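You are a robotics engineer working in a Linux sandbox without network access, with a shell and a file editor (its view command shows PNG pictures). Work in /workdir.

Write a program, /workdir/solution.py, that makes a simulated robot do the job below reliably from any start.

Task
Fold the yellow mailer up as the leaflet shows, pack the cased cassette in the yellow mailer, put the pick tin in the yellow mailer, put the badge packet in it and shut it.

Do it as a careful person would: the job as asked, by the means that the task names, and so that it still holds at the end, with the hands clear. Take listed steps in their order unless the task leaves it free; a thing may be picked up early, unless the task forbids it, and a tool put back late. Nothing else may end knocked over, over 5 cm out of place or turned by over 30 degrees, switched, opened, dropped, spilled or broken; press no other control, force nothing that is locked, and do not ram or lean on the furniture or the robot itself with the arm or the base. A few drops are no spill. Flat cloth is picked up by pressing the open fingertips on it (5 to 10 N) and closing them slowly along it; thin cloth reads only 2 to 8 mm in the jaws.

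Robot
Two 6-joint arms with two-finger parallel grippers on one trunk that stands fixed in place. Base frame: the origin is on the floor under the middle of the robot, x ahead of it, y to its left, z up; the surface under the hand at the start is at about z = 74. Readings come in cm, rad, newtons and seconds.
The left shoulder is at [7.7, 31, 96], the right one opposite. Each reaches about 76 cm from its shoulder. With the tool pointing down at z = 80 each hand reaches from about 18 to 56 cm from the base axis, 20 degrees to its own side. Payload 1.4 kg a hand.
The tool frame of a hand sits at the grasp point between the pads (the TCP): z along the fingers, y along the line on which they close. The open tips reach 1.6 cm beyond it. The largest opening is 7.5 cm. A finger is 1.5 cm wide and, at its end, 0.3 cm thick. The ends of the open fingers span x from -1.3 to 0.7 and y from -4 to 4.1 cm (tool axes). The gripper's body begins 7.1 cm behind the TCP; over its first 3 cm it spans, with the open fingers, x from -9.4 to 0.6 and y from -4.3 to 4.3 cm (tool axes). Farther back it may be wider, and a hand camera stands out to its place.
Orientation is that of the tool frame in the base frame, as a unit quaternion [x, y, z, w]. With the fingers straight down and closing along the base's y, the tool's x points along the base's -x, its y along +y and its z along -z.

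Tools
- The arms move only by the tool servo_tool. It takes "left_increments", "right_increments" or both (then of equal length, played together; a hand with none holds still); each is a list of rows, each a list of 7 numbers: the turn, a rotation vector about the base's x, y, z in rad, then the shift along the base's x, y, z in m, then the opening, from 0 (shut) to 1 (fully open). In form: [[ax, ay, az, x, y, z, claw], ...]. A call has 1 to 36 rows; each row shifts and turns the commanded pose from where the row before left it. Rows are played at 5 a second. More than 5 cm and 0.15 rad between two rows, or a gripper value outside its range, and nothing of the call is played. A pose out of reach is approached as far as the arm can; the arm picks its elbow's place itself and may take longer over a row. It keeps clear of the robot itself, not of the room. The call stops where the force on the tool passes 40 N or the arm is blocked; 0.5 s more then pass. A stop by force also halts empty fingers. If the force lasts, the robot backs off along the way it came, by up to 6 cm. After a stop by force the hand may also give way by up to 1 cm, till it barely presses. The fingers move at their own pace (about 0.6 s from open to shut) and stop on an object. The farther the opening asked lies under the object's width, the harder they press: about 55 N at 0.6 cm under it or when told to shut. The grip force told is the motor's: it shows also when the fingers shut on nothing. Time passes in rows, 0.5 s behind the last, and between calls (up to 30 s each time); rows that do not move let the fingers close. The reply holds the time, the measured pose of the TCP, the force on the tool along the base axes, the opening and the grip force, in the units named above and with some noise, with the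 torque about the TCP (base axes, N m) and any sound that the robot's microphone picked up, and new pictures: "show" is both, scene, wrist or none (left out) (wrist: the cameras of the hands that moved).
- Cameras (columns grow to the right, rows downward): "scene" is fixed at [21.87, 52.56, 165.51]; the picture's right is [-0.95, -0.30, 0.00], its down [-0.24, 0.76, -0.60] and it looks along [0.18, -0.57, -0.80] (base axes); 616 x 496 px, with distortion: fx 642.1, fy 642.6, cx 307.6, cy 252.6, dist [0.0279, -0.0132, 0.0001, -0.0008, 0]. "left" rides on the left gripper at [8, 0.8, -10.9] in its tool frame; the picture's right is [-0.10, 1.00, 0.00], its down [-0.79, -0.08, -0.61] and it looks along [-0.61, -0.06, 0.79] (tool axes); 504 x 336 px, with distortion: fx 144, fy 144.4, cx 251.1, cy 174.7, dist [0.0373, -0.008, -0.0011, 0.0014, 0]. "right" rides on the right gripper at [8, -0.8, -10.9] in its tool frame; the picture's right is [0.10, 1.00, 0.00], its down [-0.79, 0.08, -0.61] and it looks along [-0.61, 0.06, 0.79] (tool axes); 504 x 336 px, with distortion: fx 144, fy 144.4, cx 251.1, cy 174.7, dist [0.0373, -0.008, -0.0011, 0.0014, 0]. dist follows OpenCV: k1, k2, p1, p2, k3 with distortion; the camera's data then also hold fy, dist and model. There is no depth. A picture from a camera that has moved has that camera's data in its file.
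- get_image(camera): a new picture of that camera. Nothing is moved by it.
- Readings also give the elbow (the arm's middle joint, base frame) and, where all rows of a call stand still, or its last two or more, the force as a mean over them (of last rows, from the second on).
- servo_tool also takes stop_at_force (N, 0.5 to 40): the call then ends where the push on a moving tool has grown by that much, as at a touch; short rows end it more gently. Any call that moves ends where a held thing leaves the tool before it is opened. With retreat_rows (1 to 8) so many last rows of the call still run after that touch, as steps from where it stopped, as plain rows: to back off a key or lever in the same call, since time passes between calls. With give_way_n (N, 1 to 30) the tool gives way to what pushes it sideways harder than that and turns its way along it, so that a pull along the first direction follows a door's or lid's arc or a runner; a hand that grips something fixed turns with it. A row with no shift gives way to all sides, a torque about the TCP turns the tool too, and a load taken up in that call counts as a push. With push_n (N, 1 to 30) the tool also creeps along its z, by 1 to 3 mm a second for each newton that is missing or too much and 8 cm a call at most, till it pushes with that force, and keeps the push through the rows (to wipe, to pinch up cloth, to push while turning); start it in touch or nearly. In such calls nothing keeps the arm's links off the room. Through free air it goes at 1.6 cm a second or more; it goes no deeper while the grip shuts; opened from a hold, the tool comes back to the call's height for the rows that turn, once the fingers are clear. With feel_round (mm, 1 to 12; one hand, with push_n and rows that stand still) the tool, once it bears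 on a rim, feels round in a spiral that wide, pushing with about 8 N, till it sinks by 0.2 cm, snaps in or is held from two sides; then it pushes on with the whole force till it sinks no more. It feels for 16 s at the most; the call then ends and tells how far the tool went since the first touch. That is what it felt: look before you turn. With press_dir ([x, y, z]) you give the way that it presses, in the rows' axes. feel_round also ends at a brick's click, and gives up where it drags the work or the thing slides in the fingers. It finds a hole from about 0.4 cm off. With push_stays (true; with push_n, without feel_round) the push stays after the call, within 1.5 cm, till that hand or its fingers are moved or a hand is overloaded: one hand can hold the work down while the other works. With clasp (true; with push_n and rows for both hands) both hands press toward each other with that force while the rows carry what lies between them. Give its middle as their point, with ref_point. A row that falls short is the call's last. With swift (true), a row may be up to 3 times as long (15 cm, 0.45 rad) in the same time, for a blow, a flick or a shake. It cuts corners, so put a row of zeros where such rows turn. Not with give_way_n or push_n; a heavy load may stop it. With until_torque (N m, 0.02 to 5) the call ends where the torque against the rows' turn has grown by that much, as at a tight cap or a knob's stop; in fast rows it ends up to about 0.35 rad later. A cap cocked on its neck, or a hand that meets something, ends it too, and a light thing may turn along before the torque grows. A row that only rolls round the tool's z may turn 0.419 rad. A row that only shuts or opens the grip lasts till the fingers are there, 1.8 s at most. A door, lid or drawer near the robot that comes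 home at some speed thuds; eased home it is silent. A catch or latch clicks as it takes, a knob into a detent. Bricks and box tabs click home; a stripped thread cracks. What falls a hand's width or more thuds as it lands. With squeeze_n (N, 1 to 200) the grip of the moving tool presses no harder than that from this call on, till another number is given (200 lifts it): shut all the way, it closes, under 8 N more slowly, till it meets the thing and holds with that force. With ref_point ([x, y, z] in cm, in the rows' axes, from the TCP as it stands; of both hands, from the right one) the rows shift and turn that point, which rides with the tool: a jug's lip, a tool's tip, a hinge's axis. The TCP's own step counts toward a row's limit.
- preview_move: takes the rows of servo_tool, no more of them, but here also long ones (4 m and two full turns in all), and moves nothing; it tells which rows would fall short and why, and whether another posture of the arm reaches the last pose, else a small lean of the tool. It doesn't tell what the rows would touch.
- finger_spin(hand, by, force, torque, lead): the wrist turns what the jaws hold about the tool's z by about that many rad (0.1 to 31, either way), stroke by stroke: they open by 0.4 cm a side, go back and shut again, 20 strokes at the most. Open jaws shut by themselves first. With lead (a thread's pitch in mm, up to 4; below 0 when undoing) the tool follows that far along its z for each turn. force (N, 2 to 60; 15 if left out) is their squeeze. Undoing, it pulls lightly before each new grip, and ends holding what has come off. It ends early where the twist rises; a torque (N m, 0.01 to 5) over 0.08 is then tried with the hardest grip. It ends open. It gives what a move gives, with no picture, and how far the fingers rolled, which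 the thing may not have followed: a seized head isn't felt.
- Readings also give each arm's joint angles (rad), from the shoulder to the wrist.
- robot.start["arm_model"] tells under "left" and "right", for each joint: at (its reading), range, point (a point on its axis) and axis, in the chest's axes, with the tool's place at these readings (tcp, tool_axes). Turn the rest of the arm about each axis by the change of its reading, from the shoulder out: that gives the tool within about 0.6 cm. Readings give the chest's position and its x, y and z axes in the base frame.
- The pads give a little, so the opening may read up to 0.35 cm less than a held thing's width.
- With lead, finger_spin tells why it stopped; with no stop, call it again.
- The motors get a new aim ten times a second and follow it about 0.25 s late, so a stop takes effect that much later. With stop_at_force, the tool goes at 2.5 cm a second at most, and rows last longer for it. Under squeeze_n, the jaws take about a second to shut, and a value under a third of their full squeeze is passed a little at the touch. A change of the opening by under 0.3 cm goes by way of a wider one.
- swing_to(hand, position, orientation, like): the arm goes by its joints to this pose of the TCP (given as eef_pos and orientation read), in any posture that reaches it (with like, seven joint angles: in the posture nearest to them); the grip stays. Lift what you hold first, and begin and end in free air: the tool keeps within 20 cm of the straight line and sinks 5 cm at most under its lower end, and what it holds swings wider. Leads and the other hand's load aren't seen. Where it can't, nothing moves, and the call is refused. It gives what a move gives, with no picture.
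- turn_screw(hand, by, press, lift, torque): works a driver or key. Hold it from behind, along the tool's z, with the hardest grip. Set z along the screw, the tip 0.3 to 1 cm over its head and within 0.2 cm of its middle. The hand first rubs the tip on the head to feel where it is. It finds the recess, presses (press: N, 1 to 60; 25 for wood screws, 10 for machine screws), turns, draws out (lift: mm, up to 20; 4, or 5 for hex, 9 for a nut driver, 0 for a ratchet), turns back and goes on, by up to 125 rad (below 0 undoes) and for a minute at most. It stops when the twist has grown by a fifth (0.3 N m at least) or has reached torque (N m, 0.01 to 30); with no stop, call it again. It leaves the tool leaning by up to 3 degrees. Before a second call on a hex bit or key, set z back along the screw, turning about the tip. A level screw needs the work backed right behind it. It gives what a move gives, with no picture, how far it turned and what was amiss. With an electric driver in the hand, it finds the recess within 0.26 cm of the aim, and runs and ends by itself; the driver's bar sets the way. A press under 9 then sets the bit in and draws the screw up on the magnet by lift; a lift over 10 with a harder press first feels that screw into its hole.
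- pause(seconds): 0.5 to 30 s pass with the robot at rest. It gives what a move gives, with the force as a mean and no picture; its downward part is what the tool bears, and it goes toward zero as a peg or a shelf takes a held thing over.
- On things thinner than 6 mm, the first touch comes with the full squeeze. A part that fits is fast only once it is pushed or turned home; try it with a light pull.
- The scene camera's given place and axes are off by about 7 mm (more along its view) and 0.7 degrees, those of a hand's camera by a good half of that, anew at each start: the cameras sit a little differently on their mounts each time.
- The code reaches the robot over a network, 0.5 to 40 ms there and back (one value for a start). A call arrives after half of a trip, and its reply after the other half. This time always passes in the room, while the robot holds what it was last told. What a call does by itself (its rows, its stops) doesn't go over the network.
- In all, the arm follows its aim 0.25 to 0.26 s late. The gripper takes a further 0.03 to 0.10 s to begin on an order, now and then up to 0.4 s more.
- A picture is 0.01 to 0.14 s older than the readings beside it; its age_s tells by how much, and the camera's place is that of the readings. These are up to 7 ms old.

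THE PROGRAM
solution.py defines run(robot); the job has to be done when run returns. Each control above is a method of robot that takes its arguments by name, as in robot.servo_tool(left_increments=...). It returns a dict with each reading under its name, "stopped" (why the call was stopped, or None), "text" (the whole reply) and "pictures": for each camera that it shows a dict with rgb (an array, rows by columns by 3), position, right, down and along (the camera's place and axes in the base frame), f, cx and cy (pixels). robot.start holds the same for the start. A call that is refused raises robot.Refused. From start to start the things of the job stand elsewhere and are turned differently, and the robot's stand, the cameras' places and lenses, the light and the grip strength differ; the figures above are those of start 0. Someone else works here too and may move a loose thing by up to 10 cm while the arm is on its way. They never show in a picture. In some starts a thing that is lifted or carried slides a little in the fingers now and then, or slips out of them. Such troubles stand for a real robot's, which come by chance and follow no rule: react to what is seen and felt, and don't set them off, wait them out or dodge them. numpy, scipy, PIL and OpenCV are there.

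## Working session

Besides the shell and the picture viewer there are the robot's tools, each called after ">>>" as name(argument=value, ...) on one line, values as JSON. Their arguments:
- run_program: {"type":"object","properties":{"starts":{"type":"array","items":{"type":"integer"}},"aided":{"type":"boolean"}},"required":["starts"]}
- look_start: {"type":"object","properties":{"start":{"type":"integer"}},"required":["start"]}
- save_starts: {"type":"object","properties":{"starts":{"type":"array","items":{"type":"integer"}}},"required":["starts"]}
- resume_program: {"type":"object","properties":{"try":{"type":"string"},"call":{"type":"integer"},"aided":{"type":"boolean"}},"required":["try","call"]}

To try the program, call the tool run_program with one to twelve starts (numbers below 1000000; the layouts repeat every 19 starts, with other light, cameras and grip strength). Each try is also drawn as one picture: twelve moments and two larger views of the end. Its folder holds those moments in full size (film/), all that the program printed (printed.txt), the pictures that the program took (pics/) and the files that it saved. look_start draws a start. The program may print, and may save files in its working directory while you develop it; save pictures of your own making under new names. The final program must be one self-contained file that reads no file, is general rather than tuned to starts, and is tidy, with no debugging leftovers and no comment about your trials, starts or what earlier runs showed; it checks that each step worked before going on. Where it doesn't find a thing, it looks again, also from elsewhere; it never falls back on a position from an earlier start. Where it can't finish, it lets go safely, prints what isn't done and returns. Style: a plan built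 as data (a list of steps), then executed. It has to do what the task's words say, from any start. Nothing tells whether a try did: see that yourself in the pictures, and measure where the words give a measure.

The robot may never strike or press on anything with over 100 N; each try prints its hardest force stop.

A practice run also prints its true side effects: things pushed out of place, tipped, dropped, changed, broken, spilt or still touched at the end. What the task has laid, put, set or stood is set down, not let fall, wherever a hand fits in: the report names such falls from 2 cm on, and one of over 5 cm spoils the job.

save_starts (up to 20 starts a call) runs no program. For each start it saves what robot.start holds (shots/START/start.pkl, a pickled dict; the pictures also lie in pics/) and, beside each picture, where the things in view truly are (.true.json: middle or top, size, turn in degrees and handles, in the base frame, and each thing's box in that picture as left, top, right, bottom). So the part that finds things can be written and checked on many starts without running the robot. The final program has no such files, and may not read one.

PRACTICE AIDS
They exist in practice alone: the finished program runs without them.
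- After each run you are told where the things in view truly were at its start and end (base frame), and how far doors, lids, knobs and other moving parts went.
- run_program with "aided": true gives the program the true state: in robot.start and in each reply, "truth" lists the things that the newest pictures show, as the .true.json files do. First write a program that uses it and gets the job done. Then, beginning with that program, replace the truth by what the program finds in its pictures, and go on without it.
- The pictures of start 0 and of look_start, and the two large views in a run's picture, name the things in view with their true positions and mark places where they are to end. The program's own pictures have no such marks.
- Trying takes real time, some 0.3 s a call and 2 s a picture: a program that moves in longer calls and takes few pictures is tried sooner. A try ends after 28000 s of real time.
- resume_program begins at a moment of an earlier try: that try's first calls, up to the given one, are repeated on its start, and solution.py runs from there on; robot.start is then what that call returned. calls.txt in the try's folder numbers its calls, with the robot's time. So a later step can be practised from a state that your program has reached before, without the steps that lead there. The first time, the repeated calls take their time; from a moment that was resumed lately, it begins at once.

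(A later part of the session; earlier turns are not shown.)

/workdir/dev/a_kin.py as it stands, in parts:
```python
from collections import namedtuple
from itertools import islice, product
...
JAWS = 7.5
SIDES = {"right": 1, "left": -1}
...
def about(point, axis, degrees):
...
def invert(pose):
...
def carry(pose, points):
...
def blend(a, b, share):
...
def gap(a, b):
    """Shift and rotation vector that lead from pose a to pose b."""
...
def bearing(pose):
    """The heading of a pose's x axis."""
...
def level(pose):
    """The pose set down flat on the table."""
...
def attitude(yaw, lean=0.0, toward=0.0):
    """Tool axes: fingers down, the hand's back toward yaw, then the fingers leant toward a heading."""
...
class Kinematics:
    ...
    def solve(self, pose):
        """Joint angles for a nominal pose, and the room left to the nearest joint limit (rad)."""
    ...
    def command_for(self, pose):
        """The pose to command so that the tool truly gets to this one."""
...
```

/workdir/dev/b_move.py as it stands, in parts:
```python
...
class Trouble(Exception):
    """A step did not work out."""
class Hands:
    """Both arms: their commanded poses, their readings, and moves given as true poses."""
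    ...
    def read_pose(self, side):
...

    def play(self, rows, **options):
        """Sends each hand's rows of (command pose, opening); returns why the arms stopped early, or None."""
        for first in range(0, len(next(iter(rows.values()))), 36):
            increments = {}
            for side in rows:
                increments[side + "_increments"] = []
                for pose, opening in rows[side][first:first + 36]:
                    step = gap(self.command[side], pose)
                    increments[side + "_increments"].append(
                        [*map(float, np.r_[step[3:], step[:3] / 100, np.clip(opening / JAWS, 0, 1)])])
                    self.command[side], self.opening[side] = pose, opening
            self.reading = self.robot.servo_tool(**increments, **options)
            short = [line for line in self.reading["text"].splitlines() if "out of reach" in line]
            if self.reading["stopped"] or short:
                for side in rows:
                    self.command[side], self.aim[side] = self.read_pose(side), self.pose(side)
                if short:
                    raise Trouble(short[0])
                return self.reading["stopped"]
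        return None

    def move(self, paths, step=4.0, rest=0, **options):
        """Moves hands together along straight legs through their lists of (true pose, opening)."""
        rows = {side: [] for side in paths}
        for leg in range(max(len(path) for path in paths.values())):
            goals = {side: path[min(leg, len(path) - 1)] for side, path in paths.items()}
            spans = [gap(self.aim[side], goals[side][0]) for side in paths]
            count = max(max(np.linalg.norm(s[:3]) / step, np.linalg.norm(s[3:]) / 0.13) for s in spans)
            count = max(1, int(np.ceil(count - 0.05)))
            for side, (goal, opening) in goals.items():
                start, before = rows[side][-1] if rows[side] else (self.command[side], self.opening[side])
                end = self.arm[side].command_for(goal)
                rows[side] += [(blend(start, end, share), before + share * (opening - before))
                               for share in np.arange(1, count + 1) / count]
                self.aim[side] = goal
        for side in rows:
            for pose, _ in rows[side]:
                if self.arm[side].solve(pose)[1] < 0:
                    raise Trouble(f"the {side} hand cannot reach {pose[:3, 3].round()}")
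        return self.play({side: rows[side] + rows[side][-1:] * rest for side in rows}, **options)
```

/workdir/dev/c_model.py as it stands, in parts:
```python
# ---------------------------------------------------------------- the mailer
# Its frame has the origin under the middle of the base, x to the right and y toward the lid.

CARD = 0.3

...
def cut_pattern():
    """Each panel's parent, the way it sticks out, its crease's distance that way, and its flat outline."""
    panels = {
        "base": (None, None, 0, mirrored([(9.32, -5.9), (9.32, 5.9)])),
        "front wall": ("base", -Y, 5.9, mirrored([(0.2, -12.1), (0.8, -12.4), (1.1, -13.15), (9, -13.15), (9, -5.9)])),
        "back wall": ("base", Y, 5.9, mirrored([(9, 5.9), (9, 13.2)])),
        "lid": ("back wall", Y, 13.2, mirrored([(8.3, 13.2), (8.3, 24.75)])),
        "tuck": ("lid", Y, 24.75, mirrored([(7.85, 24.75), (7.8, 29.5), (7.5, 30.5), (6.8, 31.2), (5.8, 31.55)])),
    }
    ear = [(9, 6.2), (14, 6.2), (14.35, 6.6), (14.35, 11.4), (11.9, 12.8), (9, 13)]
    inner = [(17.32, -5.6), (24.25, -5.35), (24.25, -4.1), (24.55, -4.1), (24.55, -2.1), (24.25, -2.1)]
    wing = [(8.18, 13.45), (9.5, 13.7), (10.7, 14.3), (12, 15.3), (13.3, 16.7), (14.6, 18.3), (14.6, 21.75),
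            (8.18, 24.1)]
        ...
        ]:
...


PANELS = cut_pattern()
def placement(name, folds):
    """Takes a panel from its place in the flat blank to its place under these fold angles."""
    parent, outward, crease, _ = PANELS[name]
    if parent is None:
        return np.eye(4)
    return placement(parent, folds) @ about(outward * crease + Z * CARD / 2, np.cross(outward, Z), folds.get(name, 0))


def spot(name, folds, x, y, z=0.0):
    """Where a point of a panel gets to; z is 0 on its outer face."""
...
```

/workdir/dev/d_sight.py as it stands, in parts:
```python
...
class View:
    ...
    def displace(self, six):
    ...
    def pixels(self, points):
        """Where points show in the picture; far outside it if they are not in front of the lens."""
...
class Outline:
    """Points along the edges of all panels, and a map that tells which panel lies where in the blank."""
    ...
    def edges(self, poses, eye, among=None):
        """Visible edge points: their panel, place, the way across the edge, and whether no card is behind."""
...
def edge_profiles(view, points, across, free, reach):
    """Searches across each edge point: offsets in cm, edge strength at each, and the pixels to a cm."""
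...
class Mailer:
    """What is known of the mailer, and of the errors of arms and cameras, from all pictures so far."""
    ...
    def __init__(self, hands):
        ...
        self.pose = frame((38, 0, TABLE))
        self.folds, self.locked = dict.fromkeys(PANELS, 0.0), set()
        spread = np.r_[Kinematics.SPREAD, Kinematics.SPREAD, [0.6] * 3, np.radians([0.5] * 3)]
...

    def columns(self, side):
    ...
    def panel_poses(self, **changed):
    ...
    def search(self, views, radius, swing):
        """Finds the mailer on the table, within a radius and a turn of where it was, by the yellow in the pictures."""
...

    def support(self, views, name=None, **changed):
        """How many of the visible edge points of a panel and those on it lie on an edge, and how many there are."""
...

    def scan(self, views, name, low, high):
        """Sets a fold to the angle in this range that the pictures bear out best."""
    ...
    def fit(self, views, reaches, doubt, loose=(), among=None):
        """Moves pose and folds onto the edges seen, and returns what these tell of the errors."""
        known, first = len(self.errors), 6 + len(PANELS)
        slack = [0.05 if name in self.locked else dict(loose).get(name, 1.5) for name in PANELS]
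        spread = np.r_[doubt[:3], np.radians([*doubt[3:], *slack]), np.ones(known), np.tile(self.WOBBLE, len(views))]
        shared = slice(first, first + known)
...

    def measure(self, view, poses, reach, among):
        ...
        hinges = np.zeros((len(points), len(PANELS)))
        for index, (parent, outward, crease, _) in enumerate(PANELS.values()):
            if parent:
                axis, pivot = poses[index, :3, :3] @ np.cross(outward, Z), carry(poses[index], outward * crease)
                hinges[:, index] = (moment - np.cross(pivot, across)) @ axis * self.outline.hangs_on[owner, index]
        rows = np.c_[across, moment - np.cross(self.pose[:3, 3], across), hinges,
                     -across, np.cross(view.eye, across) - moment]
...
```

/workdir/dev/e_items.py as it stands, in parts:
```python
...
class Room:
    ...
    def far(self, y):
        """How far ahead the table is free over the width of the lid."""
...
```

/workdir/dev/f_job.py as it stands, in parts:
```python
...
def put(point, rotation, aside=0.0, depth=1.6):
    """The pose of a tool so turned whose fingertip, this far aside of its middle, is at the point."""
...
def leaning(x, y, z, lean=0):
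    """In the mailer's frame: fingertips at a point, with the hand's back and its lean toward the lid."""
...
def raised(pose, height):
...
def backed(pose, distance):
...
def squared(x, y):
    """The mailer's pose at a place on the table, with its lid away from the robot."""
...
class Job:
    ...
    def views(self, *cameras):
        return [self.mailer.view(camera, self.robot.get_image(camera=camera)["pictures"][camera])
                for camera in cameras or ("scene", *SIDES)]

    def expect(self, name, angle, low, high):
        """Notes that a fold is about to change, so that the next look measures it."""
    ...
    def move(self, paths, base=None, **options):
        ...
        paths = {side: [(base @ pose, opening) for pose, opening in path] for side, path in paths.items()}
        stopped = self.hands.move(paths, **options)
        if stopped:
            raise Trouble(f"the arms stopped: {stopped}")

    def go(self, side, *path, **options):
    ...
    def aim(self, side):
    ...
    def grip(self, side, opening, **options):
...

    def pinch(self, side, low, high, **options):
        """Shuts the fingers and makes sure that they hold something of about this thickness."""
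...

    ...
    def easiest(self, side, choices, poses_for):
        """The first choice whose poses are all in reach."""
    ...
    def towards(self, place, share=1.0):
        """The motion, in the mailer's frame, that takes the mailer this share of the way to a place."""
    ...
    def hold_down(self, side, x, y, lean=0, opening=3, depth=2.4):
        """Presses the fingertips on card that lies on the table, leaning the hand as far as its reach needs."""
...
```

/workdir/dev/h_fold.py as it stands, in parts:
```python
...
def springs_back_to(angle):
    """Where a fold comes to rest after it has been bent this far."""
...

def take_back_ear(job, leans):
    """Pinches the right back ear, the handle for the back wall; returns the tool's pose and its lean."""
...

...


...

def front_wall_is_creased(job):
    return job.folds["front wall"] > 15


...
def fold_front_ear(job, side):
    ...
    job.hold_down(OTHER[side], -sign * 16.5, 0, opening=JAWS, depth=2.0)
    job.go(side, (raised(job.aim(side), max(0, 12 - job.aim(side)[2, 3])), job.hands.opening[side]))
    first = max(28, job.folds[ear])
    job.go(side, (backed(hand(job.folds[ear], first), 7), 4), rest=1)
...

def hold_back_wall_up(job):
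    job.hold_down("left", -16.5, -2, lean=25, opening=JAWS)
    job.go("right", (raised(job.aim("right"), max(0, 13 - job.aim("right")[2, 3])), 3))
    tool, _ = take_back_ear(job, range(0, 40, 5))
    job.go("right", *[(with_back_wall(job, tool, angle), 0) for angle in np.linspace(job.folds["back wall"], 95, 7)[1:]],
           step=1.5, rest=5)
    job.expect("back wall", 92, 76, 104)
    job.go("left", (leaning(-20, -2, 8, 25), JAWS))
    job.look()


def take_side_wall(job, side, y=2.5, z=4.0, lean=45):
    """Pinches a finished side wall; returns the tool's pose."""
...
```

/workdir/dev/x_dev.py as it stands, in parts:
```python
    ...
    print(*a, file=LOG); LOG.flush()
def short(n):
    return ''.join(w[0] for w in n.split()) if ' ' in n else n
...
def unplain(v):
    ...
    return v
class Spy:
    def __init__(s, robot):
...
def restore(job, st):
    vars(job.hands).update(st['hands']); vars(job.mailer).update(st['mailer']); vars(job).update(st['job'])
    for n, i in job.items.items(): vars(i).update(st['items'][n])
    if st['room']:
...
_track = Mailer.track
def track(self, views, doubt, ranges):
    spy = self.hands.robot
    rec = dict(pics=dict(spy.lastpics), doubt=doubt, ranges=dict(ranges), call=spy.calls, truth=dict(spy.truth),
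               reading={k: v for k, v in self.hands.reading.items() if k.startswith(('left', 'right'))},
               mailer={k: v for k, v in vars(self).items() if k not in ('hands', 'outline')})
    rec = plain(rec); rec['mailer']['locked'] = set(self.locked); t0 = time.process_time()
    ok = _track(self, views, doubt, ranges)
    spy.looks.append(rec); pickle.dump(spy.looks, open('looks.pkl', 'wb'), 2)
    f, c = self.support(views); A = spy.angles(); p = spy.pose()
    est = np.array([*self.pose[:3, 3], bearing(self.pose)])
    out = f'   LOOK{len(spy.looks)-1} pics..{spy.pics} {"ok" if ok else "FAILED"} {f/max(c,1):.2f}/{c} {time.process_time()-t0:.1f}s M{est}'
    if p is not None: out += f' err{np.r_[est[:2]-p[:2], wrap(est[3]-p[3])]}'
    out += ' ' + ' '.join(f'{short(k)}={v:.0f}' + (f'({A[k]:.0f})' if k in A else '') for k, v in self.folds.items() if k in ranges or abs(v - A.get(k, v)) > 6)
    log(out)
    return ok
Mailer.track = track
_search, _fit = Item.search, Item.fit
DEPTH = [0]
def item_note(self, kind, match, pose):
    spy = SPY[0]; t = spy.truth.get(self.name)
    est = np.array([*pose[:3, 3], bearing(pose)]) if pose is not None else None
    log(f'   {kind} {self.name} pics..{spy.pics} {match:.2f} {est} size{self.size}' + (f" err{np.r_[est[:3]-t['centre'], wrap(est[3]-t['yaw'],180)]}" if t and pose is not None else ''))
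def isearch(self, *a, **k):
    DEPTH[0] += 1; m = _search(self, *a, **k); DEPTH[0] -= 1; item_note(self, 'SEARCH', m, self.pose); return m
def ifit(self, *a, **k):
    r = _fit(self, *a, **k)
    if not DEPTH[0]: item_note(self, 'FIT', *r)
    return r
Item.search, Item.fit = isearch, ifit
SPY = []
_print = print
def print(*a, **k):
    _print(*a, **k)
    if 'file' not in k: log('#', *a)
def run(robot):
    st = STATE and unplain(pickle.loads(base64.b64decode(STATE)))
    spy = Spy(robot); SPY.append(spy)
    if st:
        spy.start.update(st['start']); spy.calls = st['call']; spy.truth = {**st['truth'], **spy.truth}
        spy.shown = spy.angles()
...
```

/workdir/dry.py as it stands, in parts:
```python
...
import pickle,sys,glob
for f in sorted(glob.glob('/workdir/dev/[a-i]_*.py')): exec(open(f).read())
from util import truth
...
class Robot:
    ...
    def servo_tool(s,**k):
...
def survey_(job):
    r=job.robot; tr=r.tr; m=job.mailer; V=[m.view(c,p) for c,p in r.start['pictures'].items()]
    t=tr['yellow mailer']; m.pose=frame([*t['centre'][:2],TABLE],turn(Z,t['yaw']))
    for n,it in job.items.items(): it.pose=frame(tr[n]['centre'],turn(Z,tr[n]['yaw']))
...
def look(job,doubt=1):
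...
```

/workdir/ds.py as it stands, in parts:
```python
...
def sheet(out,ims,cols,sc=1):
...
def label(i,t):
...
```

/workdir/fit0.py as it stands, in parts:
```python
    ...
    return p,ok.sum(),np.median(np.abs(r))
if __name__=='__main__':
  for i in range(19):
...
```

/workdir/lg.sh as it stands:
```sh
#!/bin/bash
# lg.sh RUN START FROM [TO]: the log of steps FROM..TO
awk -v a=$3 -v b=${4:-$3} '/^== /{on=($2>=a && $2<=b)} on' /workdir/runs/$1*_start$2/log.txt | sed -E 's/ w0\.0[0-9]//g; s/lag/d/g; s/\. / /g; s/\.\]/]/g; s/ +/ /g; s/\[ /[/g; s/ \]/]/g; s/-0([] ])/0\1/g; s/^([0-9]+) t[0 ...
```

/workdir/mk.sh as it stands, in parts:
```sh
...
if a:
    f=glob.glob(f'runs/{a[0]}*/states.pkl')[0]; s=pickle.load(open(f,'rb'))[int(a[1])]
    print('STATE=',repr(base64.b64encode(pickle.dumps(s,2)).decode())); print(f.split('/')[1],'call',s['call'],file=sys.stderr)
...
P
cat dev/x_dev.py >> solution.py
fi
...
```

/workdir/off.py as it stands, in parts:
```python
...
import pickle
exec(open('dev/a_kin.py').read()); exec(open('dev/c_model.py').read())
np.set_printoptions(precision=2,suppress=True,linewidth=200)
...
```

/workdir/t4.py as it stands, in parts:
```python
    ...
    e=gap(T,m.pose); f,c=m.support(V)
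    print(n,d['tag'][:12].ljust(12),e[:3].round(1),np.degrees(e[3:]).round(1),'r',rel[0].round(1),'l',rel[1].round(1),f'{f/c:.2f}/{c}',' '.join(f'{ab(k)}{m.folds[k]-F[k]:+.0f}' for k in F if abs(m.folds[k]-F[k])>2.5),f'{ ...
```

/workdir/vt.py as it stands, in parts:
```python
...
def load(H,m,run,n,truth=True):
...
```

```bash
cd /workdir; ./lg.sh 069 19 5 8 | grep -E "LOOK|#|==|\|" | cut -c1-170; ./lg.sh 069 19 9 12 | cut -c1-190 | head -74
```

```text
== 5 crease the back wall call 102 t 126
 LOOK3 pics..12 ok 0.92/572 0.3s M[36.5 -2.5 74.1 -87.7] err[0.1 0.4 0.3] 
110 1225 R[9.6 7.9 5.8] d[0 0.2 0.1] F[1 1 1] w0.19 | bw=54 M[37.9 -3.2 74.2 -90 1]
111 1227 R[9.8 10.5 4.9] d[0.1 0.3 0.1] F[2 -5 0] w0.19 | bw=27
112 1230 R[8.8 9 4.9] d[0.1 0.3 0] F[0 0 1] w3.01 | bw=21 M[38.3 -3.2 76.2 -90 20]
 LOOK4 pics..15 ok 0.68/594 0.6s M[38.2 -2.7 74.1 -89.7] err[-0.2 0.5 0.3] bw=0(21)
# Not yet done: crease the back wall.
 LOOK5 pics..18 ok 0.66/597 0.4s M[38.3 -2.8 74 -89.8] err[-0.1 0.4 0.2] bw=-0(21)
124 1225 R[8.9 6.7 6.2] d[0.2 0 -0.2] F[0 0 2] w0.22 | bw=54 M[38.3 -3 74.2 -90 1]
125 1227 R[9.1 9.4 5.1] d[0.1 0 -0.1] F[2 -6 1] w0.22 | bw=27
126 1230 R[8.8 9.2 5] d[0.2 0 -0.1] F[0 0 0] w3.01 | bw=24
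 LOOK6 pics..21 ok 0.83/684 0.5s M[38.4 -2.7 74 -89.8] err[0.2 0.4 0.2] bw=24(24)
== 6 crease the front wall call 130 t 157
 LOOK7 pics..24 ok 0.84/666 0.3s M[38.3 -3 74 -90] err[0.1 0.1 0] 
140 1254 R[10.6 -4.2 15.2] d[-1.5 -0.2 0.6] F[2 3 0] w0.19 | rbe=83 bw=30 fw=50 lbe=83 M[34.1 -4.8 79.1 -101 51]
141 1255 R[9.7 6.7 10.6] d[-0.6 -0.6 -0.2] F[3 -4 -1] w0.18 | rbe=89 bw=18 fw=21 low=4 M[37.8 -4.2 76.7 -92 22]
142 1256 L[-12 -7.7 11.8] d[0 0.1 0.2] F[2 2 -1] | rbe=86 bw=22 M[37.6 -3.6 76.8 -94 17]
143 1257 R[8.9 9.3 4.8] d[0.1 -0.1 -0.1] F[4 -10 -1] w0.18 | rbe=89 M[37.6 -3.1 75.2 -90 8]
 LOOK8 pics..27 ok 0.76/696 0.6s M[37.8 -2.8 74.8 -90.1] err[0.2 0.3 -0.1] fw=24(21)
147 1259 R[9.1 9.5 4.8] d[0.1 -0.2 -0.1] F[0 1 1] w3.00 | low=0 M[38 -3.1 76.4 -90 22]
== 7 bend the back wall further call 148 t 184
 LOOK9 pics..30 FAILED 0.34/770 0.7s M[37.8 -2.8 74.8 -90.1] err[-0.2 0.3 -0.1] 
# Trouble (bend the back wall further): the mailer does not look as expected.
 LOOK10 pics..33 ok 0.60/787 1.0s M[38.6 -2.7 74.9 -90.2] err[0.6 0.4 -0.2] 
 LOOK11 pics..36 ok 0.60/645 0.5s M[37.9 -2.7 74.2 -90] err[-0.1 0.4 0] bw=6(22)
167 1225 R[9.2 9.5 6.6] d[0.1 0 -0.1] F[0 0 0] w0.22 | bw=40 M[39.5 -3.3 74.3 -90 1]
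168 1227 R[9.4 11.5 5.4] d[0 0.2 0.1] F[3 -5 -1] w0.22 | bw=23 M[39.4 -3.3 74.7 -90 5]
 LOOK12 pics..39 ok 0.79/824 0.5s M[39.6 -2.9 73.9 -89.7] err[0.3 0.4 0.3] bw=23(23)
# Not yet done: bend the back wall further.
 LOOK13 pics..42 ok 0.78/832 0.4s M[39.5 -3.1 73.9 -89.8] err[0.2 0.2 0.2] 
181 1225 R[8.9 4.4 5.6] d[0 -0.1 -0.1] F[1 1 2] w0.20 | bw=78 M[39.9 -3.3 74.3 -90 2]
182 1227 R[8.9 8.1 5.6] d[0 0.1 0] F[1 -5 0] w0.20 | bw=41
183 1230 R[8.9 7.7 5.5] d[0.1 0.1 0] F[0 0 0] w3.02 | bw=34
 LOOK14 pics..45 ok 0.79/783 0.5s M[40 -2.8 73.9 -90.3] err[0.3 0.3 -0.3] bw=34(34)
== 8 raise the back wall halfway call 187 t 225
 LOOK15 pics..48 ok 0.79/818 0.4s M[40 -2.8 73.9 -90.3] err[0.3 0.3 -0.3] 
195 1225 R[9.1 4 5.1] d[0.1 -0.5 -0.5] F[1 -1 4] w0.18 | bw=92 M[41.6 -3 74.5 -93 3]
196 1227 R[9 8.2 5.8] d[0.2 -0.3 -0.1] F[2 -7 -1] w0.18 | bw=48 M[41.1 -2.9 74.2 -91 0]
197 1230 R[8.8 7.1 5.6] d[0.2 -0.3 -0.1] F[0 0 0] w3.02 | bw=42
 LOOK16 pics..51 ok 0.80/783 0.6s M[41.3 -2.5 73.9 -91.1] err[0.2 0.4 -0.1] bw=42(42)
== 9 stand the front wall up call 201 t 243
202 1279 R[13.9 0 13.7] d[0.1 0 0.3] F[-2 5 2] w3.02 L[-12.1 -10 13.2] d[0.1 0 -0.2] F[-3 -3 0] w4.01
203 1280 L[-8.5 -12 5.5] d[0 -0.1 -0.2] F[0 -1 2] w4.01
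 LOOK17 pics..54 ok 0.80/748 0.4s M[41.3 -2.7 73.8 -91] err[0.2 0.2 0] 
207 1284 L[-5.1 -10.3 2.5] d[0.1 0.2 -0.1] F[-2 1 3] w4.01
208 1286 L[-4.6 -7.9 5.1] d[-0.4 -0.7 -0.9] F[0 -2 0] w0.27 | fw=54 M[42 -3.4 74.5 -91 3]
209 1290 L[-4 -7.9 4.8] d[-0.5 -1.1 -1.1] F[0 -6 5] w0.27 | fw=122 M[36.5 -3.9 74.3 -90 1]
 LOOK18 pics..57 ok 0.85/597 0.5s M[36.8 -3.7 73.9 -90.2] err[0.3 0.2 -0.2] fw=120(122)
213 1295>886 R[4.6 3.4 1.8] d[0 -0.3 -0.3] F[0 1 3] w1.51
214 1295>887 R[4.5 3.3 0.1] d[0.1 -0.3 -3.4] F[3 -4 18] w1.50
215 1297 L[-4.9 -0.3 3.3] d[0 2.3 -1.6] F[-2 1 7] w3.93 | bw=32 rfe=-6 lfe=-6 fw=138
216 1299 L[-4.8 -0.2 2.8] d[-0.2 2.5 -2.6] F[-4 -4 13] w3.89 | rfe=-16 lfe=-16 fw=143
217 1300 | rfe=-25 lfe=-25
218 1302 L[-8.1 -6 9.9] d[0 0.1 0.1] F[2 2 -2] w3.84 | rfe=-12 lfe=-12 fw=87
219 1306>915 L[-21.1 -2.9 17.8] d[-0.1 0.1 -0.2] F[2 2 1] w3.92
 LOOK19 pics..60 ok 0.75/595 0.7s M[36.9 -3.3 73.9 -90.4] err[0.3 0.4 -0.4] fw=85(87) rfe=-10(-12) lfe=-11(-12)
== 10 fold the right front ear in call 222 t 301
223 1322>886 L[-16.4 0.2 2] d[-0.1 -0.2 -0.5] F[0 0 3] w7.48
224 1322>887 L[-16.5 0.2 0] d[0 -0.1 -1.6] F[0 0 8] w7.45
225 1323 R[5 3 10] d[0.1 0 0.4] F[0 -1 -3] w1.51
226 1325 R[12.9 -7.5 11.7] d[0 -0.2 0.1] F[-1 1 -1] w4.01
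 LOOK20 pics..63 ok 0.80/495 0.4s M[36.9 -3.4 73.9 -90.4] err[0.3 0.3 -0.4] 
230 1329 R[12.8 -6.8 5.1] d[0.1 -0.2 -0.2] F[1 -1 2] w4.01
231 1330 R[12.3 -4.5 5.3] d[0.1 0 -0.2] F[1 -1 1] w0.19 | rfe=27
232 1332 R[5.4 -5.2 5.1] d[-0.2 -0.3 -0.1] F[-1 2 1] w0.21 | rfe=163
233 1332 R[5.4 -5.2 5.1] d[-0.2 -0.3 -0.1] F[-1 2 1] w0.21
234 1333 R[9 -2.5 5.4] d[0 0 -0.1] F[-1 3 0] w0.21 | rfe=91
235 1334 R[9.1 -2.5 5.4] d[-0.1 0 -0.1] F[-1 1 0] w3.01
236 1335 R[9.1 -3.1 13] d[-0.1 0 0.3] F[1 1 -2] w3.01
 LOOK21 pics..66 ok 0.86/588 0.6s M[36.9 -3.4 73.9 -90.3] err[0.2 0.4 -0.3] rfe=91(91)
== 11 fold the left front ear in call 239 t 328
240 1322>886 R[16.3 0.3 1.6] d[0.2 -0.2 -0.1] F[0 -1 3] w7.49
241 1322>887 R[16.4 0.2 0.1] d[0.1 -0.2 -1.8] F[2 -3 11] w7.49
242 1323 L[-16.6 0.1 10.4] d[0 0 0] F[0 2 -3] w7.47
243 1325 L[-13 -8.2 11.8] d[0.1 0 -0.1] F[-2 -2 -2] w3.99
 LOOK22 pics..69 ok 0.87/528 0.4s M[36.9 -3.5 73.9 -90.2] err[0.2 0.3 -0.2] 
247 1329 L[-12.8 -7.1 5.3] d[-0.1 -0.1 -0.5] F[1 0 1] w3.99
248 1330 L[-12.7 -4.8 5.5] d[0.2 0.1 -0.3] F[0 -1 0] w0.25 | lfe=27 fw=82
249 1332 L[-5.1 -5.6 5.4] d[-0.1 -0.1 -0.4] F[2 2 0] w0.24 | lfe=166
250 1332 L[-5.1 -5.6 5.4] d[-0.1 -0.1 -0.4] F[1 0 0] w0.24
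251 1333 L[-9 -2.4 5.8] d[0 -0.2 -0.4] F[2 3 1] w0.24 | lfe=90
252 1334 L[-9.1 -2.6 5.7] d[0.1 0 -0.3] F[2 1 0] w3.06
253 1335 L[-9.1 -3.5 13.3] d[0.1 -0.1 0.1] F[-1 -2 -2] w3.06
 LOOK23 pics..72 ok 0.84/560 0.7s M[36.9 -3.5 73.9 -90.2] err[0.2 0.3 -0.2] lfe=93(90)
== 12 roll the left wall in call 256 t 354
257 1344>886 L[-16.4 -1.9 2] d[-0.1 -0.1 -0.5] F[-1 -1 2] w7.50
258 1344>887 L[-16.4 -1.8 0.1] d[-0.1 -0.2 -2.2] F[-2 -6 20] w7.50
259 1421>1345 R[16.3 -0.2 11.1] d[0.1 0.1 0.3] F[0 0 -3] w3.01
260 1346>1202 R[9.1 8.5 12.1] d[-0.1 -0.1 -0.1] F[4 -9 -1] w3.01
 LOOK24 pics..75 ok 0.86/598 0.4s M[36.9 -3.4 73.8 -90.3] err[0.2 0.4 -0.3] 
264 1346>1204 R[9.1 8.5 5.4] d[-0.1 -0.2 -0.3] F[2 -7 1] w3.01
265 1346>1205 R[9 8.4 5.3] d[0 -0.1 -0.3] F[-1 0 1] w0.21
266 1421>1347 R[9 2.8 4.9] d[0 -0.2 -0.3] F[0 0 3] w0.21 | bw=92
267 1421>1350 L[-20 -2 8.1] d[0 0 -0.1] F[1 2 -3] w7.50
 LOOK25 pics..78 ok 0.72/606 0.5s M[37 -3.4 73.8 -90.2] err[0.3 0.4 -0.2] bw=92(92)
271 1422>1384 R[9.7 3.3 5.3] d[0.1 -0.4 -0.4] F[-1 0 -4] w0.21 L[-28.1 0.7 8.4] d[0.1 -0.1 -0.4] F[-1 1 2] | row=8 bw=89 M[36.9 -3.8 75.5 -90 8]
272 1422>1385 L[-21.7 0.8 2] d[0.2 -0.2 -0.4] F[-1 -1 -3]
273 1422>1386 R[9.1 3.2 5.3] d[0 -0.3 -0.4] F[1 0 1] w0.21 L[-19.5 0.5 5.2] d[0.2 0 0] F[-1 1 -2] | row=1 low=23 lwt=8 liw=8 M[36.8 -3.9 74.3 -89 1]
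274 1422>1387 L[-9.7 0.4 10.8] d[0.5 0.1 0] F[-1 -1 3] | rbe=92 lbe=89 low=84 lwt=5 liw=4
 LOOK26 pics..81 ok 0.84/538 0.7s M[36.9 -3.7 73.9 -89.2] err[0.2 0.3 -0.2] lbe=82(89) low=84(84)
278 1422>1393 L[-8.8 0.9 8.4] d[0.1 -0.3 -0.5] F[-5 -4 1] w6.20 | low=90 lwt=32 liw=14
279 1422>1394 L[-7.5 1.4 4.7] d[-0.8 -0.8 -1.2] F[0 -1 2] w5.63 | lwt=90 liw=40
280 1423>1405 L[-8.8 1.6 4.1] d[-1.1 -1.1 -1.4] F[-3 -2 0] w1.92 | lwt=69 liw=106 M[36.9 -4.5 74.2 -90 0] STOP stopped in row 6 (left hand): the held thing left the tool; the commanded pose 
# Trouble (roll the left wall in): the arms stopped: stopped in row 6 (left hand): the held thing left the tool; the commanded pose is now the measured one.
281 1612 R[9.7 3.5 5.6] d[-0.4 -0.3 -0.2] F[-1 0 0] w3.00 | bw=82 liw=110
282 1614 R[9.4 0.3 7.6] d[-0.4 -0.5 -0.2] F[-1 2 -3] w3.00
283 1612 L[-8.6 1.6 4.1] d[-0.1 0 0] F[1 1 0] w3.00 | liw=95 M[37 -4.1 74.1 -90 0]
284 1614 L[-8.2 -0.8 6.8] d[0.2 0.2 0.6] F[3 3 -2] w3.01 | lwt=66 liw=90 M[35.1 -3.8 75.6 -87 7]
285 1615>915 R[20.4 -3 17.7] d[-0.4 -0.1 -0.2] F[-1 -3 -3] w4.00 L[-22.2 -2.6 16.6] d[0.2 0.1 0.1] F[3 4 2] w3.99 | low=51 lwt=44 liw=60 M[36.9 -3.7 78.4 -91 46]
 LOOK27 pics..84 FAILED 0.09/828 0.9s M[36.9 -3.7 73.9 -89.2] err[0 0 1.8] bw=88(81) low=90(51) lwt=99(44) liw=36(60)
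# Trouble while letting go: the mailer does not look as expected.
289 1344>886 L[-16.5 -2.1 1.6] d[0 0.2 -0.1] F[0 -1 3] w7.52 | bw=41 M[38.9 -4.3 78 -98 41]
290 1344>887 L[-16.6 -2.4 -0.3] d[0.1 0.4 -1.8] F[-7 -8 21] w7.46 | bw=36 low=46 M[39.2 -4.4 77.6 -102 35]
291 1421>1345 R[20.4 -2.9 17.7] d[-0.4 -0.2 -0.2] F[0 -1 -1] w2.98
```

```bash
cd /workdir && python3 - <<'EOF'
def sub(f,*pairs):
    s=open(f).read()
    for a,b in pairs:
        assert s.count(a)==1,(f,a,s.count(a))
        s=s.replace(a,b)
    open(f,'w').write(s)
open('ed.py','w').write('''def sub(f,*pairs):
    f='/workdir/dev/'+f; s=open(f).read()
    for a,b in pairs:
        assert s.count(a)==1,(f,a,s.count(a))
        s=s.replace(a,b)
    open(f,'w').write(s)
def between(f,a,b,new):
    f='/workdir/dev/'+f; s=open(f).read(); i=s.index(a); j=s.index(b,i) if b else len(s)
    open(f,'w').write(s[:i]+new+s[j:])
''')
from ed import *
sub('c_model.py',('"base": (None, None, 0,','"base": (None, -Y, -5.9,'),
('''    parent, outward, crease, _ = PANELS[name]
    if parent is None:
        return np.eye(4)
''','''    if name is None:
        return np.eye(4)
    parent, outward, crease, _ = PANELS[name]
'''),
('''# Its frame has the origin under the middle of the base, x to the right and y toward the lid.
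''','''# Its frame has the origin under the middle of the base, x to the right and y toward the lid.
# The base's own fold angle tells how far the weight of the lid has rocked the mailer back.
'''))
sub('d_sight.py',('''        for index, (parent, outward, crease, _) in enumerate(PANELS.values()):
            if parent:
                axis, pivot = poses[index, :3, :3] @ np.cross(outward, Z), carry(poses[index], outward * crease)
                hinges[:, index] = (moment - np.cross(pivot, across)) @ axis * self.outline.hangs_on[owner, index]
''','''        for index, (_, outward, crease, _) in enumerate(PANELS.values()):
            axis, pivot = poses[index, :3, :3] @ np.cross(outward, Z), carry(poses[index], outward * crease)
            hinges[:, index] = (moment - np.cross(pivot, across)) @ axis * self.outline.hangs_on[owner, index]
'''),
('''        slack = [0.05 if name in self.locked else dict(loose).get(name, 1.5) for name in PANELS]
''','''        slack = [dict(loose).get(name, 0.05 if name in self.locked else 1.5) for name in PANELS]
'''),
('dict.fromkeys(PANELS, 0.0), set()','dict.fromkeys(PANELS, 0.0), {"base"}'))
between('d_sight.py','    def track(','    def support(','''    def track(self, views, doubt, ranges):
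        """Fits the pose, known to within doubt, and the folds named in ranges; tells if the pictures bear it out."""
        pose, folds = self.pose, self.folds
        spread = (doubt, doubt, 0.1, 1, 1, 3 * doubt)
        rockings = (0, folds["back wall"]) if 8 < folds["back wall"] < 70 else (0,)
        for radius in (0, 12):
            fits = []
            for rocked in rockings:
                self.pose, self.folds = level(pose), {**folds, "base": rocked}
                if radius:
                    self.search(views, radius, 40)
                loose = self.settle(views, spread, ranges)
                found, count = np.array([self.support([view]) for view in views]).T
                fits.append((found.sum() / (count.sum() + 15), self.pose, self.folds, loose, found > 0.5 * count))
            share, self.pose, self.folds, loose, agrees = max(fits, key=lambda entry: entry[0])
            if share > 0.55:
                good = [view for view, agreed in zip(views, agrees) if agreed]
                self.errors, self.certainty = self.fit(good, (1, 0.6, 0.4, 0.3), spread, loose)
                for side in SIDES:
                    self.hands.arm[side].error = self.errors[self.columns(side)]
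                for view in views:
                    view.displace(view.slope @ self.errors)
                return True
        self.pose, self.folds = pose, folds
        return False

    def settle(self, views, spread, ranges):
        """Fits the sure panels first, then each unsure fold, then all together; returns the slack of the folds."""
        loose = dict.fromkeys(("base", "back wall"), 8) if self.folds["base"] else {}
        ranges = {name: limits for name, limits in ranges.items() if name not in loose}
        sure = ~self.outline.hangs_on[:, [Outline.NAMES.index(name) for name in ranges]].any(1)
        self.fit(views, np.geomspace(1.5 * spread[0] + 0.5, 0.5, int(5 + 2 * spread[0])), spread, loose, sure)
        for name, (low, high) in ranges.items():
            self.scan(views, name, low, high)
            loose[name] = 6
        self.fit(views, (1, 0.7, 0.5, 0.4), spread, loose)
        return loose

''')
between('b_move.py','    def play(',None,'''    def play(self, rows, **options):
        """Sends each hand's rows of (command pose, opening); returns why and in which row the arms stopped early."""
        for first in range(0, len(next(iter(rows.values()))), 36):
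            increments = {}
            for side in rows:
                increments[side + "_increments"] = []
                for pose, opening in rows[side][first:first + 36]:
                    step = gap(self.command[side], pose)
                    increments[side + "_increments"].append(
                        [*map(float, np.r_[step[3:], step[:3] / 100, np.clip(opening / JAWS, 0, 1)])])
                    self.command[side], self.opening[side] = pose, opening
            self.reading = self.robot.servo_tool(**increments, **options)
            short = [line for line in self.reading["text"].splitlines() if "out of reach" in line]
            stopped = self.reading["stopped"] or (short and short[0])
            if stopped:
                number = re.search(r"row (\\d+)", stopped)
                row = first + (int(number[1]) - 1 if number else 0)
                for side in rows:
                    self.command[side], self.aim[side] = self.read_pose(side), self.pose(side)
                    self.opening[side] = rows[side][min(row, len(rows[side]) - 1)][1]
                return stopped, row
        return None, None

    def move(self, paths, step=4.0, rest=0, resumes=3, **options):
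        """Moves hands together along straight legs through their lists of (true pose, opening)."""
        rows, aims, legs = {side: [] for side in paths}, dict(self.aim), []
        for leg in range(max(len(path) for path in paths.values())):
            goals = {side: path[min(leg, len(path) - 1)] for side, path in paths.items()}
            spans = [gap(aims[side], goals[side][0]) for side in paths]
            count = max(max(np.linalg.norm(s[:3]) / step, np.linalg.norm(s[3:]) / 0.13) for s in spans)
            count = max(1, int(np.ceil(count - 0.05)))
            legs += [leg] * count
            for side, (goal, opening) in goals.items():
                start, before = rows[side][-1] if rows[side] else (self.command[side], self.opening[side])
                end = self.arm[side].command_for(goal)
                rows[side] += [(blend(start, end, share), before + share * (opening - before))
                               for share in np.arange(1, count + 1) / count]
                aims[side] = goal
        for side in rows:
            for pose, _ in rows[side]:
                if self.arm[side].solve(pose)[1] < 0:
                    raise Trouble(f"the {side} hand cannot reach {pose[:3, 3].round()}")
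        self.aim = aims
        stopped, row = self.play({side: rows[side] + rows[side][-1:] * rest for side in rows}, **options)
        if stopped:
            # Card that snaps out from between open fingers ends a call, though nothing was meant to be held.
            snapped = "left the tool" in stopped and all(self.opening[side] for side in paths if f"{side} hand" in stopped)
            if not (snapped and resumes):
                raise Trouble(f"the arms {stopped}")
            leg = legs[min(row, len(legs) - 1)]
            self.move({side: path[leg:] or path[-1:] for side, path in paths.items()}, step, rest, resumes - 1, **options)
''')
sub('a_kin.py',('from collections','import re\nfrom collections'))
sub('f_job.py',('''        stopped = self.hands.move(paths, **options)
        if stopped:
            raise Trouble(f"the arms stopped: {stopped}")
''','''        self.hands.move(paths, **options)
'''),('''    def pinch(self''','''    def rise(self, side, height=12):
        """Takes a hand straight up to at least this height over the table."""
        self.go(side, (raised(self.aim(side), max(0, height - self.aim(side)[2, 3])), self.hands.opening[side]))

    def pinch(self'''))
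between('h_fold.py','def take_back_ear','def front_wall_is_creased','''def hold_flap(job):
    job.hold_down("left", -16.5, -2, lean=25, opening=JAWS)


def take_back_ear(job):
    """Pinches the right back ear, the handle for the back wall; returns the tool's pose and its lean."""
    def at(lean):
        return put(spot("right back ear", job.folds, 12.5, 10.9, CARD / 2), attitude(90, lean, 90), depth=0.9)

    job.rise("right")
    lean = job.easiest("right", range(0, 40, 5), lambda lean: [at(lean), raised(at(lean), 7)])
    job.go("right", (raised(at(lean), 7), 3), rest=1)
    job.look()
    job.go("right", (raised(at(lean), 4), 3), (at(lean), 3), step=1.5)
    job.pinch("right", 0.1, 0.6)
    if job.folds["base"] < 5:
        return at(lean), lean
    wall = job.folds["back wall"]
    angles = np.linspace(wall - job.folds["base"], wall + 3, 5)
    job.go("right", *[(with_back_wall(job, at(lean), angle), 0) for angle in angles], step=1.5)
    job.folds["base"] = 0
    hold_flap(job)
    leave_back_ear(job)
    return take_back_ear(job)


def leave_back_ear(job):
    job.grip("right", 3, rest=1)
    job.go("right", (raised(backed(job.aim("right"), 4), 3), 3), step=2)


def with_back_wall(job, tool, angle):
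    """Where a tool that holds the back wall gets to as that is turned to an angle."""
    return placement("back wall", {"back wall": angle}) @ invert(placement("back wall", job.folds)) @ tool


def crease_back_wall(job, rest, forward):
    """Bends the back wall up so that it stays at an angle, and takes the mailer forward meanwhile."""
    tool, lean = take_back_ear(job)
    job.rise("left")
    start = job.folds["back wall"]
    top = min(11 + (rest + 6) / 0.55, start + 62 - lean)
    end = springs_back_to(top)
    x = min(max(forward + max(0, job.middle) / 2, job.room.near + 10.5), job.room.far(job.middle) - 32 + 0.27 * end)
    place = squared(x, job.middle)
    job.expect("back wall", start, 0, 70)
    angles = np.linspace(start, top, 9)[1:]
    job.go("right", *[(job.towards(place, (angle - start) / (top - start)) @ with_back_wall(job, tool, angle), 0)
                      for angle in angles], step=1.5, rest=10)
    job.go("right", *[(job.towards(place) @ with_back_wall(job, tool, angle), 0)
                      for angle in np.linspace(top, end + 2, 5)[1:]], step=1.5)
    job.mailer.pose, job.folds["back wall"] = place, end
    if end < 40:
        hold_flap(job)
    leave_back_ear(job)
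    job.look(1.5)


def back_wall_stays(job, rest, forward):
    return job.folds["back wall"] > rest - 4


def crease_front_wall(job):
    """The left hand holds the front wall down while the right tips the rest of the blank up."""
    def thumb(z, x=-7):
        return put((x, -7.6, z), attitude(0, 20, 0)), 0

    def tipped(angle):
        return about(np.array([0, -5.9, CARD / 2]), X, angle) @ tool, 0

    tool, _ = take_back_ear(job)
    job.rise("left")
    job.go("left", thumb(12, -10), thumb(8), thumb(1.5))
    job.go("left", thumb(-1.8), step=0.7)
    top = job.easiest("right", range(72, 40, -4), lambda angle: [tipped(angle)[0]])
    job.expect("front wall", 22, 0, 50)
    job.go("right", *[tipped(angle) for angle in np.linspace(0, top, 9)[1:]], step=1.5, rest=10)
    job.go("right", *[tipped(angle) for angle in np.linspace(top, 24, 6)[1:]], step=2)
    job.go("left", thumb(3), thumb(12, -12))
    job.go("right", *[tipped(angle) for angle in (16, 8, 0)], step=2, rest=2)
    job.look(1.5)
    hold_flap(job)
    leave_back_ear(job)


''')
between('h_fold.py','def hold_back_wall_up','def take_side_wall','''def hold_back_wall_up(job):
    if job.folds["base"] < 5:
        hold_flap(job)
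    tool, _ = take_back_ear(job)
    job.go("right", *[(with_back_wall(job, tool, angle), 0) for angle in np.linspace(job.folds["back wall"], 95, 7)[1:]],
           step=1.5, rest=5)
    job.expect("back wall", 92, 76, 104)
    job.go("left", (leaning(-20, -2, 8, 25), JAWS))
    job.look()


''')
sub('h_fold.py',('''    job.go(side, (raised(job.aim(side), max(0, 12 - job.aim(side)[2, 3])), job.hands.opening[side]))
''','''    job.rise(side)
'''))
sub('f_job.py',('''        self.go(side, (raised(self.aim(side), max(0, height - self.aim(side)[2, 3])), self.hands.opening[side]))
''','''        now = self.aim(side)
        if now[2, 3] < height - 1:
            self.go(side, (raised(now, height - now[2, 3]), self.hands.opening[side]))
'''))
sub('x_dev.py',("    for n, i in job.items.items(): vars(i)","    job.mailer.locked.add('base')\n    for n, i in job.items.items(): vars(i)"))
EOF
python3 dry.py 0 3 8 | sed -E 's/\[(tin|pack|cass)[^l]*lean [0-9]+\]//g'
cat > rl.py <<'EOF'
# replay a look of a run offline: rl.py RUN START LOOK...
import sys,pickle,glob,json
for f in sorted(glob.glob('/workdir/dev/[a-i]_*.py')): exec(open(f).read())
from ds import sheet,label
np.set_printoptions(precision=1,suppress=True,linewidth=200)
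src=open('/workdir/dev/x_dev.py').read(); exec(src[src.index('def short'):src.index('class Spy')])
def picture(d,n,cam):
    p=json.load(open(f'{d}/pics/{n:03d}_{cam}.json')); p={k:np.array(v) if isinstance(v,list) else v for k,v in p.items()}
    p['rgb']=cv2.imread(f'{d}/pics/{n:03d}_{cam}.png')[...,::-1]; return p
def draw(m,v,mask=False):
    im=np.clip(v.rgb,0,255).astype(np.uint8).copy()
    if mask: im[v.layers[...,2]<400]=(im[v.layers[...,2]<400]*0.7+np.array([60,0,60])).astype(np.uint8)
    o,p,a,free=m.outline.edges(m.panel_poses(),v.eye); sh=edge_profiles(v,p,a,free,0.3)[3]
    for q,f in zip(v.pixels(p)[sh],free[sh]): cv2.circle(im,(int(q[0]*8),int(q[1]*8)),8,(0,0,255) if f else (255,0,0),-1,cv2.LINE_AA,3)
    return im
def replay(run,start,k):
    d=glob.glob(f'/workdir/runs/{run}*_start{start}')[0]; L=unplain(pickle.load(open(d+'/looks.pkl','rb'))[k])
    st=unplain(next(iter(pickle.load(open(d+'/states.pkl','rb')).values())))
    class R: start={**L['reading'],**st['start']}
    H=Hands(R); m=Mailer(H); vars(m).update(L['mailer']); m.locked.add('base')
    for h in SIDES: H.arm[h].error=m.errors[m.columns(h)]
    off=len(glob.glob(d+'/pics/*_*.png'))
    V=[m.view(c,picture(d,n+OFF(d),c)) for c,n in L['pics'].items()]
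    A={k[14:].replace(' flap',''):t['now'] for k,t in L['truth'].items() if 'now' in t and k.startswith('yellow')}
    return m,V,L,A
def OFF(d):
    calls=open(d+'/calls.txt').read().splitlines(); st=next(iter(pickle.load(open(d+'/states.pkl','rb')).values()))
    n=sum('get_image' in c for c in calls[:st['call']]); last=max(int(f.split('/')[-1][:3]) for f in glob.glob(d+'/pics/*.png'))
    return n if last>=sum('get_image' in c for c in calls) else 0
if __name__=='__main__':
    ims=[]
    for k in map(int,sys.argv[3:]):
        m,V,L,A=replay(sys.argv[1],sys.argv[2],k); ok=m.track(V,L['doubt'],L['ranges']); f,c=m.support(V); t=L['truth'].get('yellow mailer')
        print(k,ok,f'{f/c:.2f}',m.pose[:3,3],round(bearing(m.pose)),t and (t['centre'],t['yaw'],t['tilt']),' '.join(f'{short(n)}={v:.0f}({A.get(n,0):.0f})' for n,v in m.folds.items() if n in L['ranges'] or abs(v-A.get(n,v))>5 or (n=='base' and v>2)))
        ims+=[label(draw(m,v),str(k)) for v in V]
    sheet('/workdir/v.png',ims,3)
EOF
python3 rl.py 069 19 4 6 9 12 14 16
```

```text
0 y -3 x 19.5 1526    18:room r 1.9
3 y -3 x 17.5 1559    18:room r 1.8
8 y -3 x 31.0 1438  18:room r 1.9Traceback (most recent call last):
  File "/workdir/rl.py", line 33, in <module>
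    m,V,L,A=replay(sys.argv[1],sys.argv[2],k); ok=m.track(V,L['doubt'],L['ranges']); f,c=m.support(V); t=L['truth'].get('yellow mailer')
            ~~~~~~^^^^^^^^^^^^^^^^^^^^^^^^^^^
  File "/workdir/rl.py", line 23, in replay
    V=[m.view(c,picture(d,n+OFF(d),c)) for c,n in L['pics'].items()]
                ~~~~~~~^^^^^^^^^^^^^^
  File "/workdir/rl.py", line 8, in picture
    p=json.load(open(f'{d}/pics/{n:03d}_{cam}.json')); p={k:np.array(v) if isinstance(v,list) else v for k,v in p.items()}
                ~~~~^^^^^^^^^^^^^^^^^^^^^^^^^^^^^^^^
FileNotFoundError: [Errno 2] No such file or directory: '/workdir/runs/069_start19/pics/047_scene.json'
```

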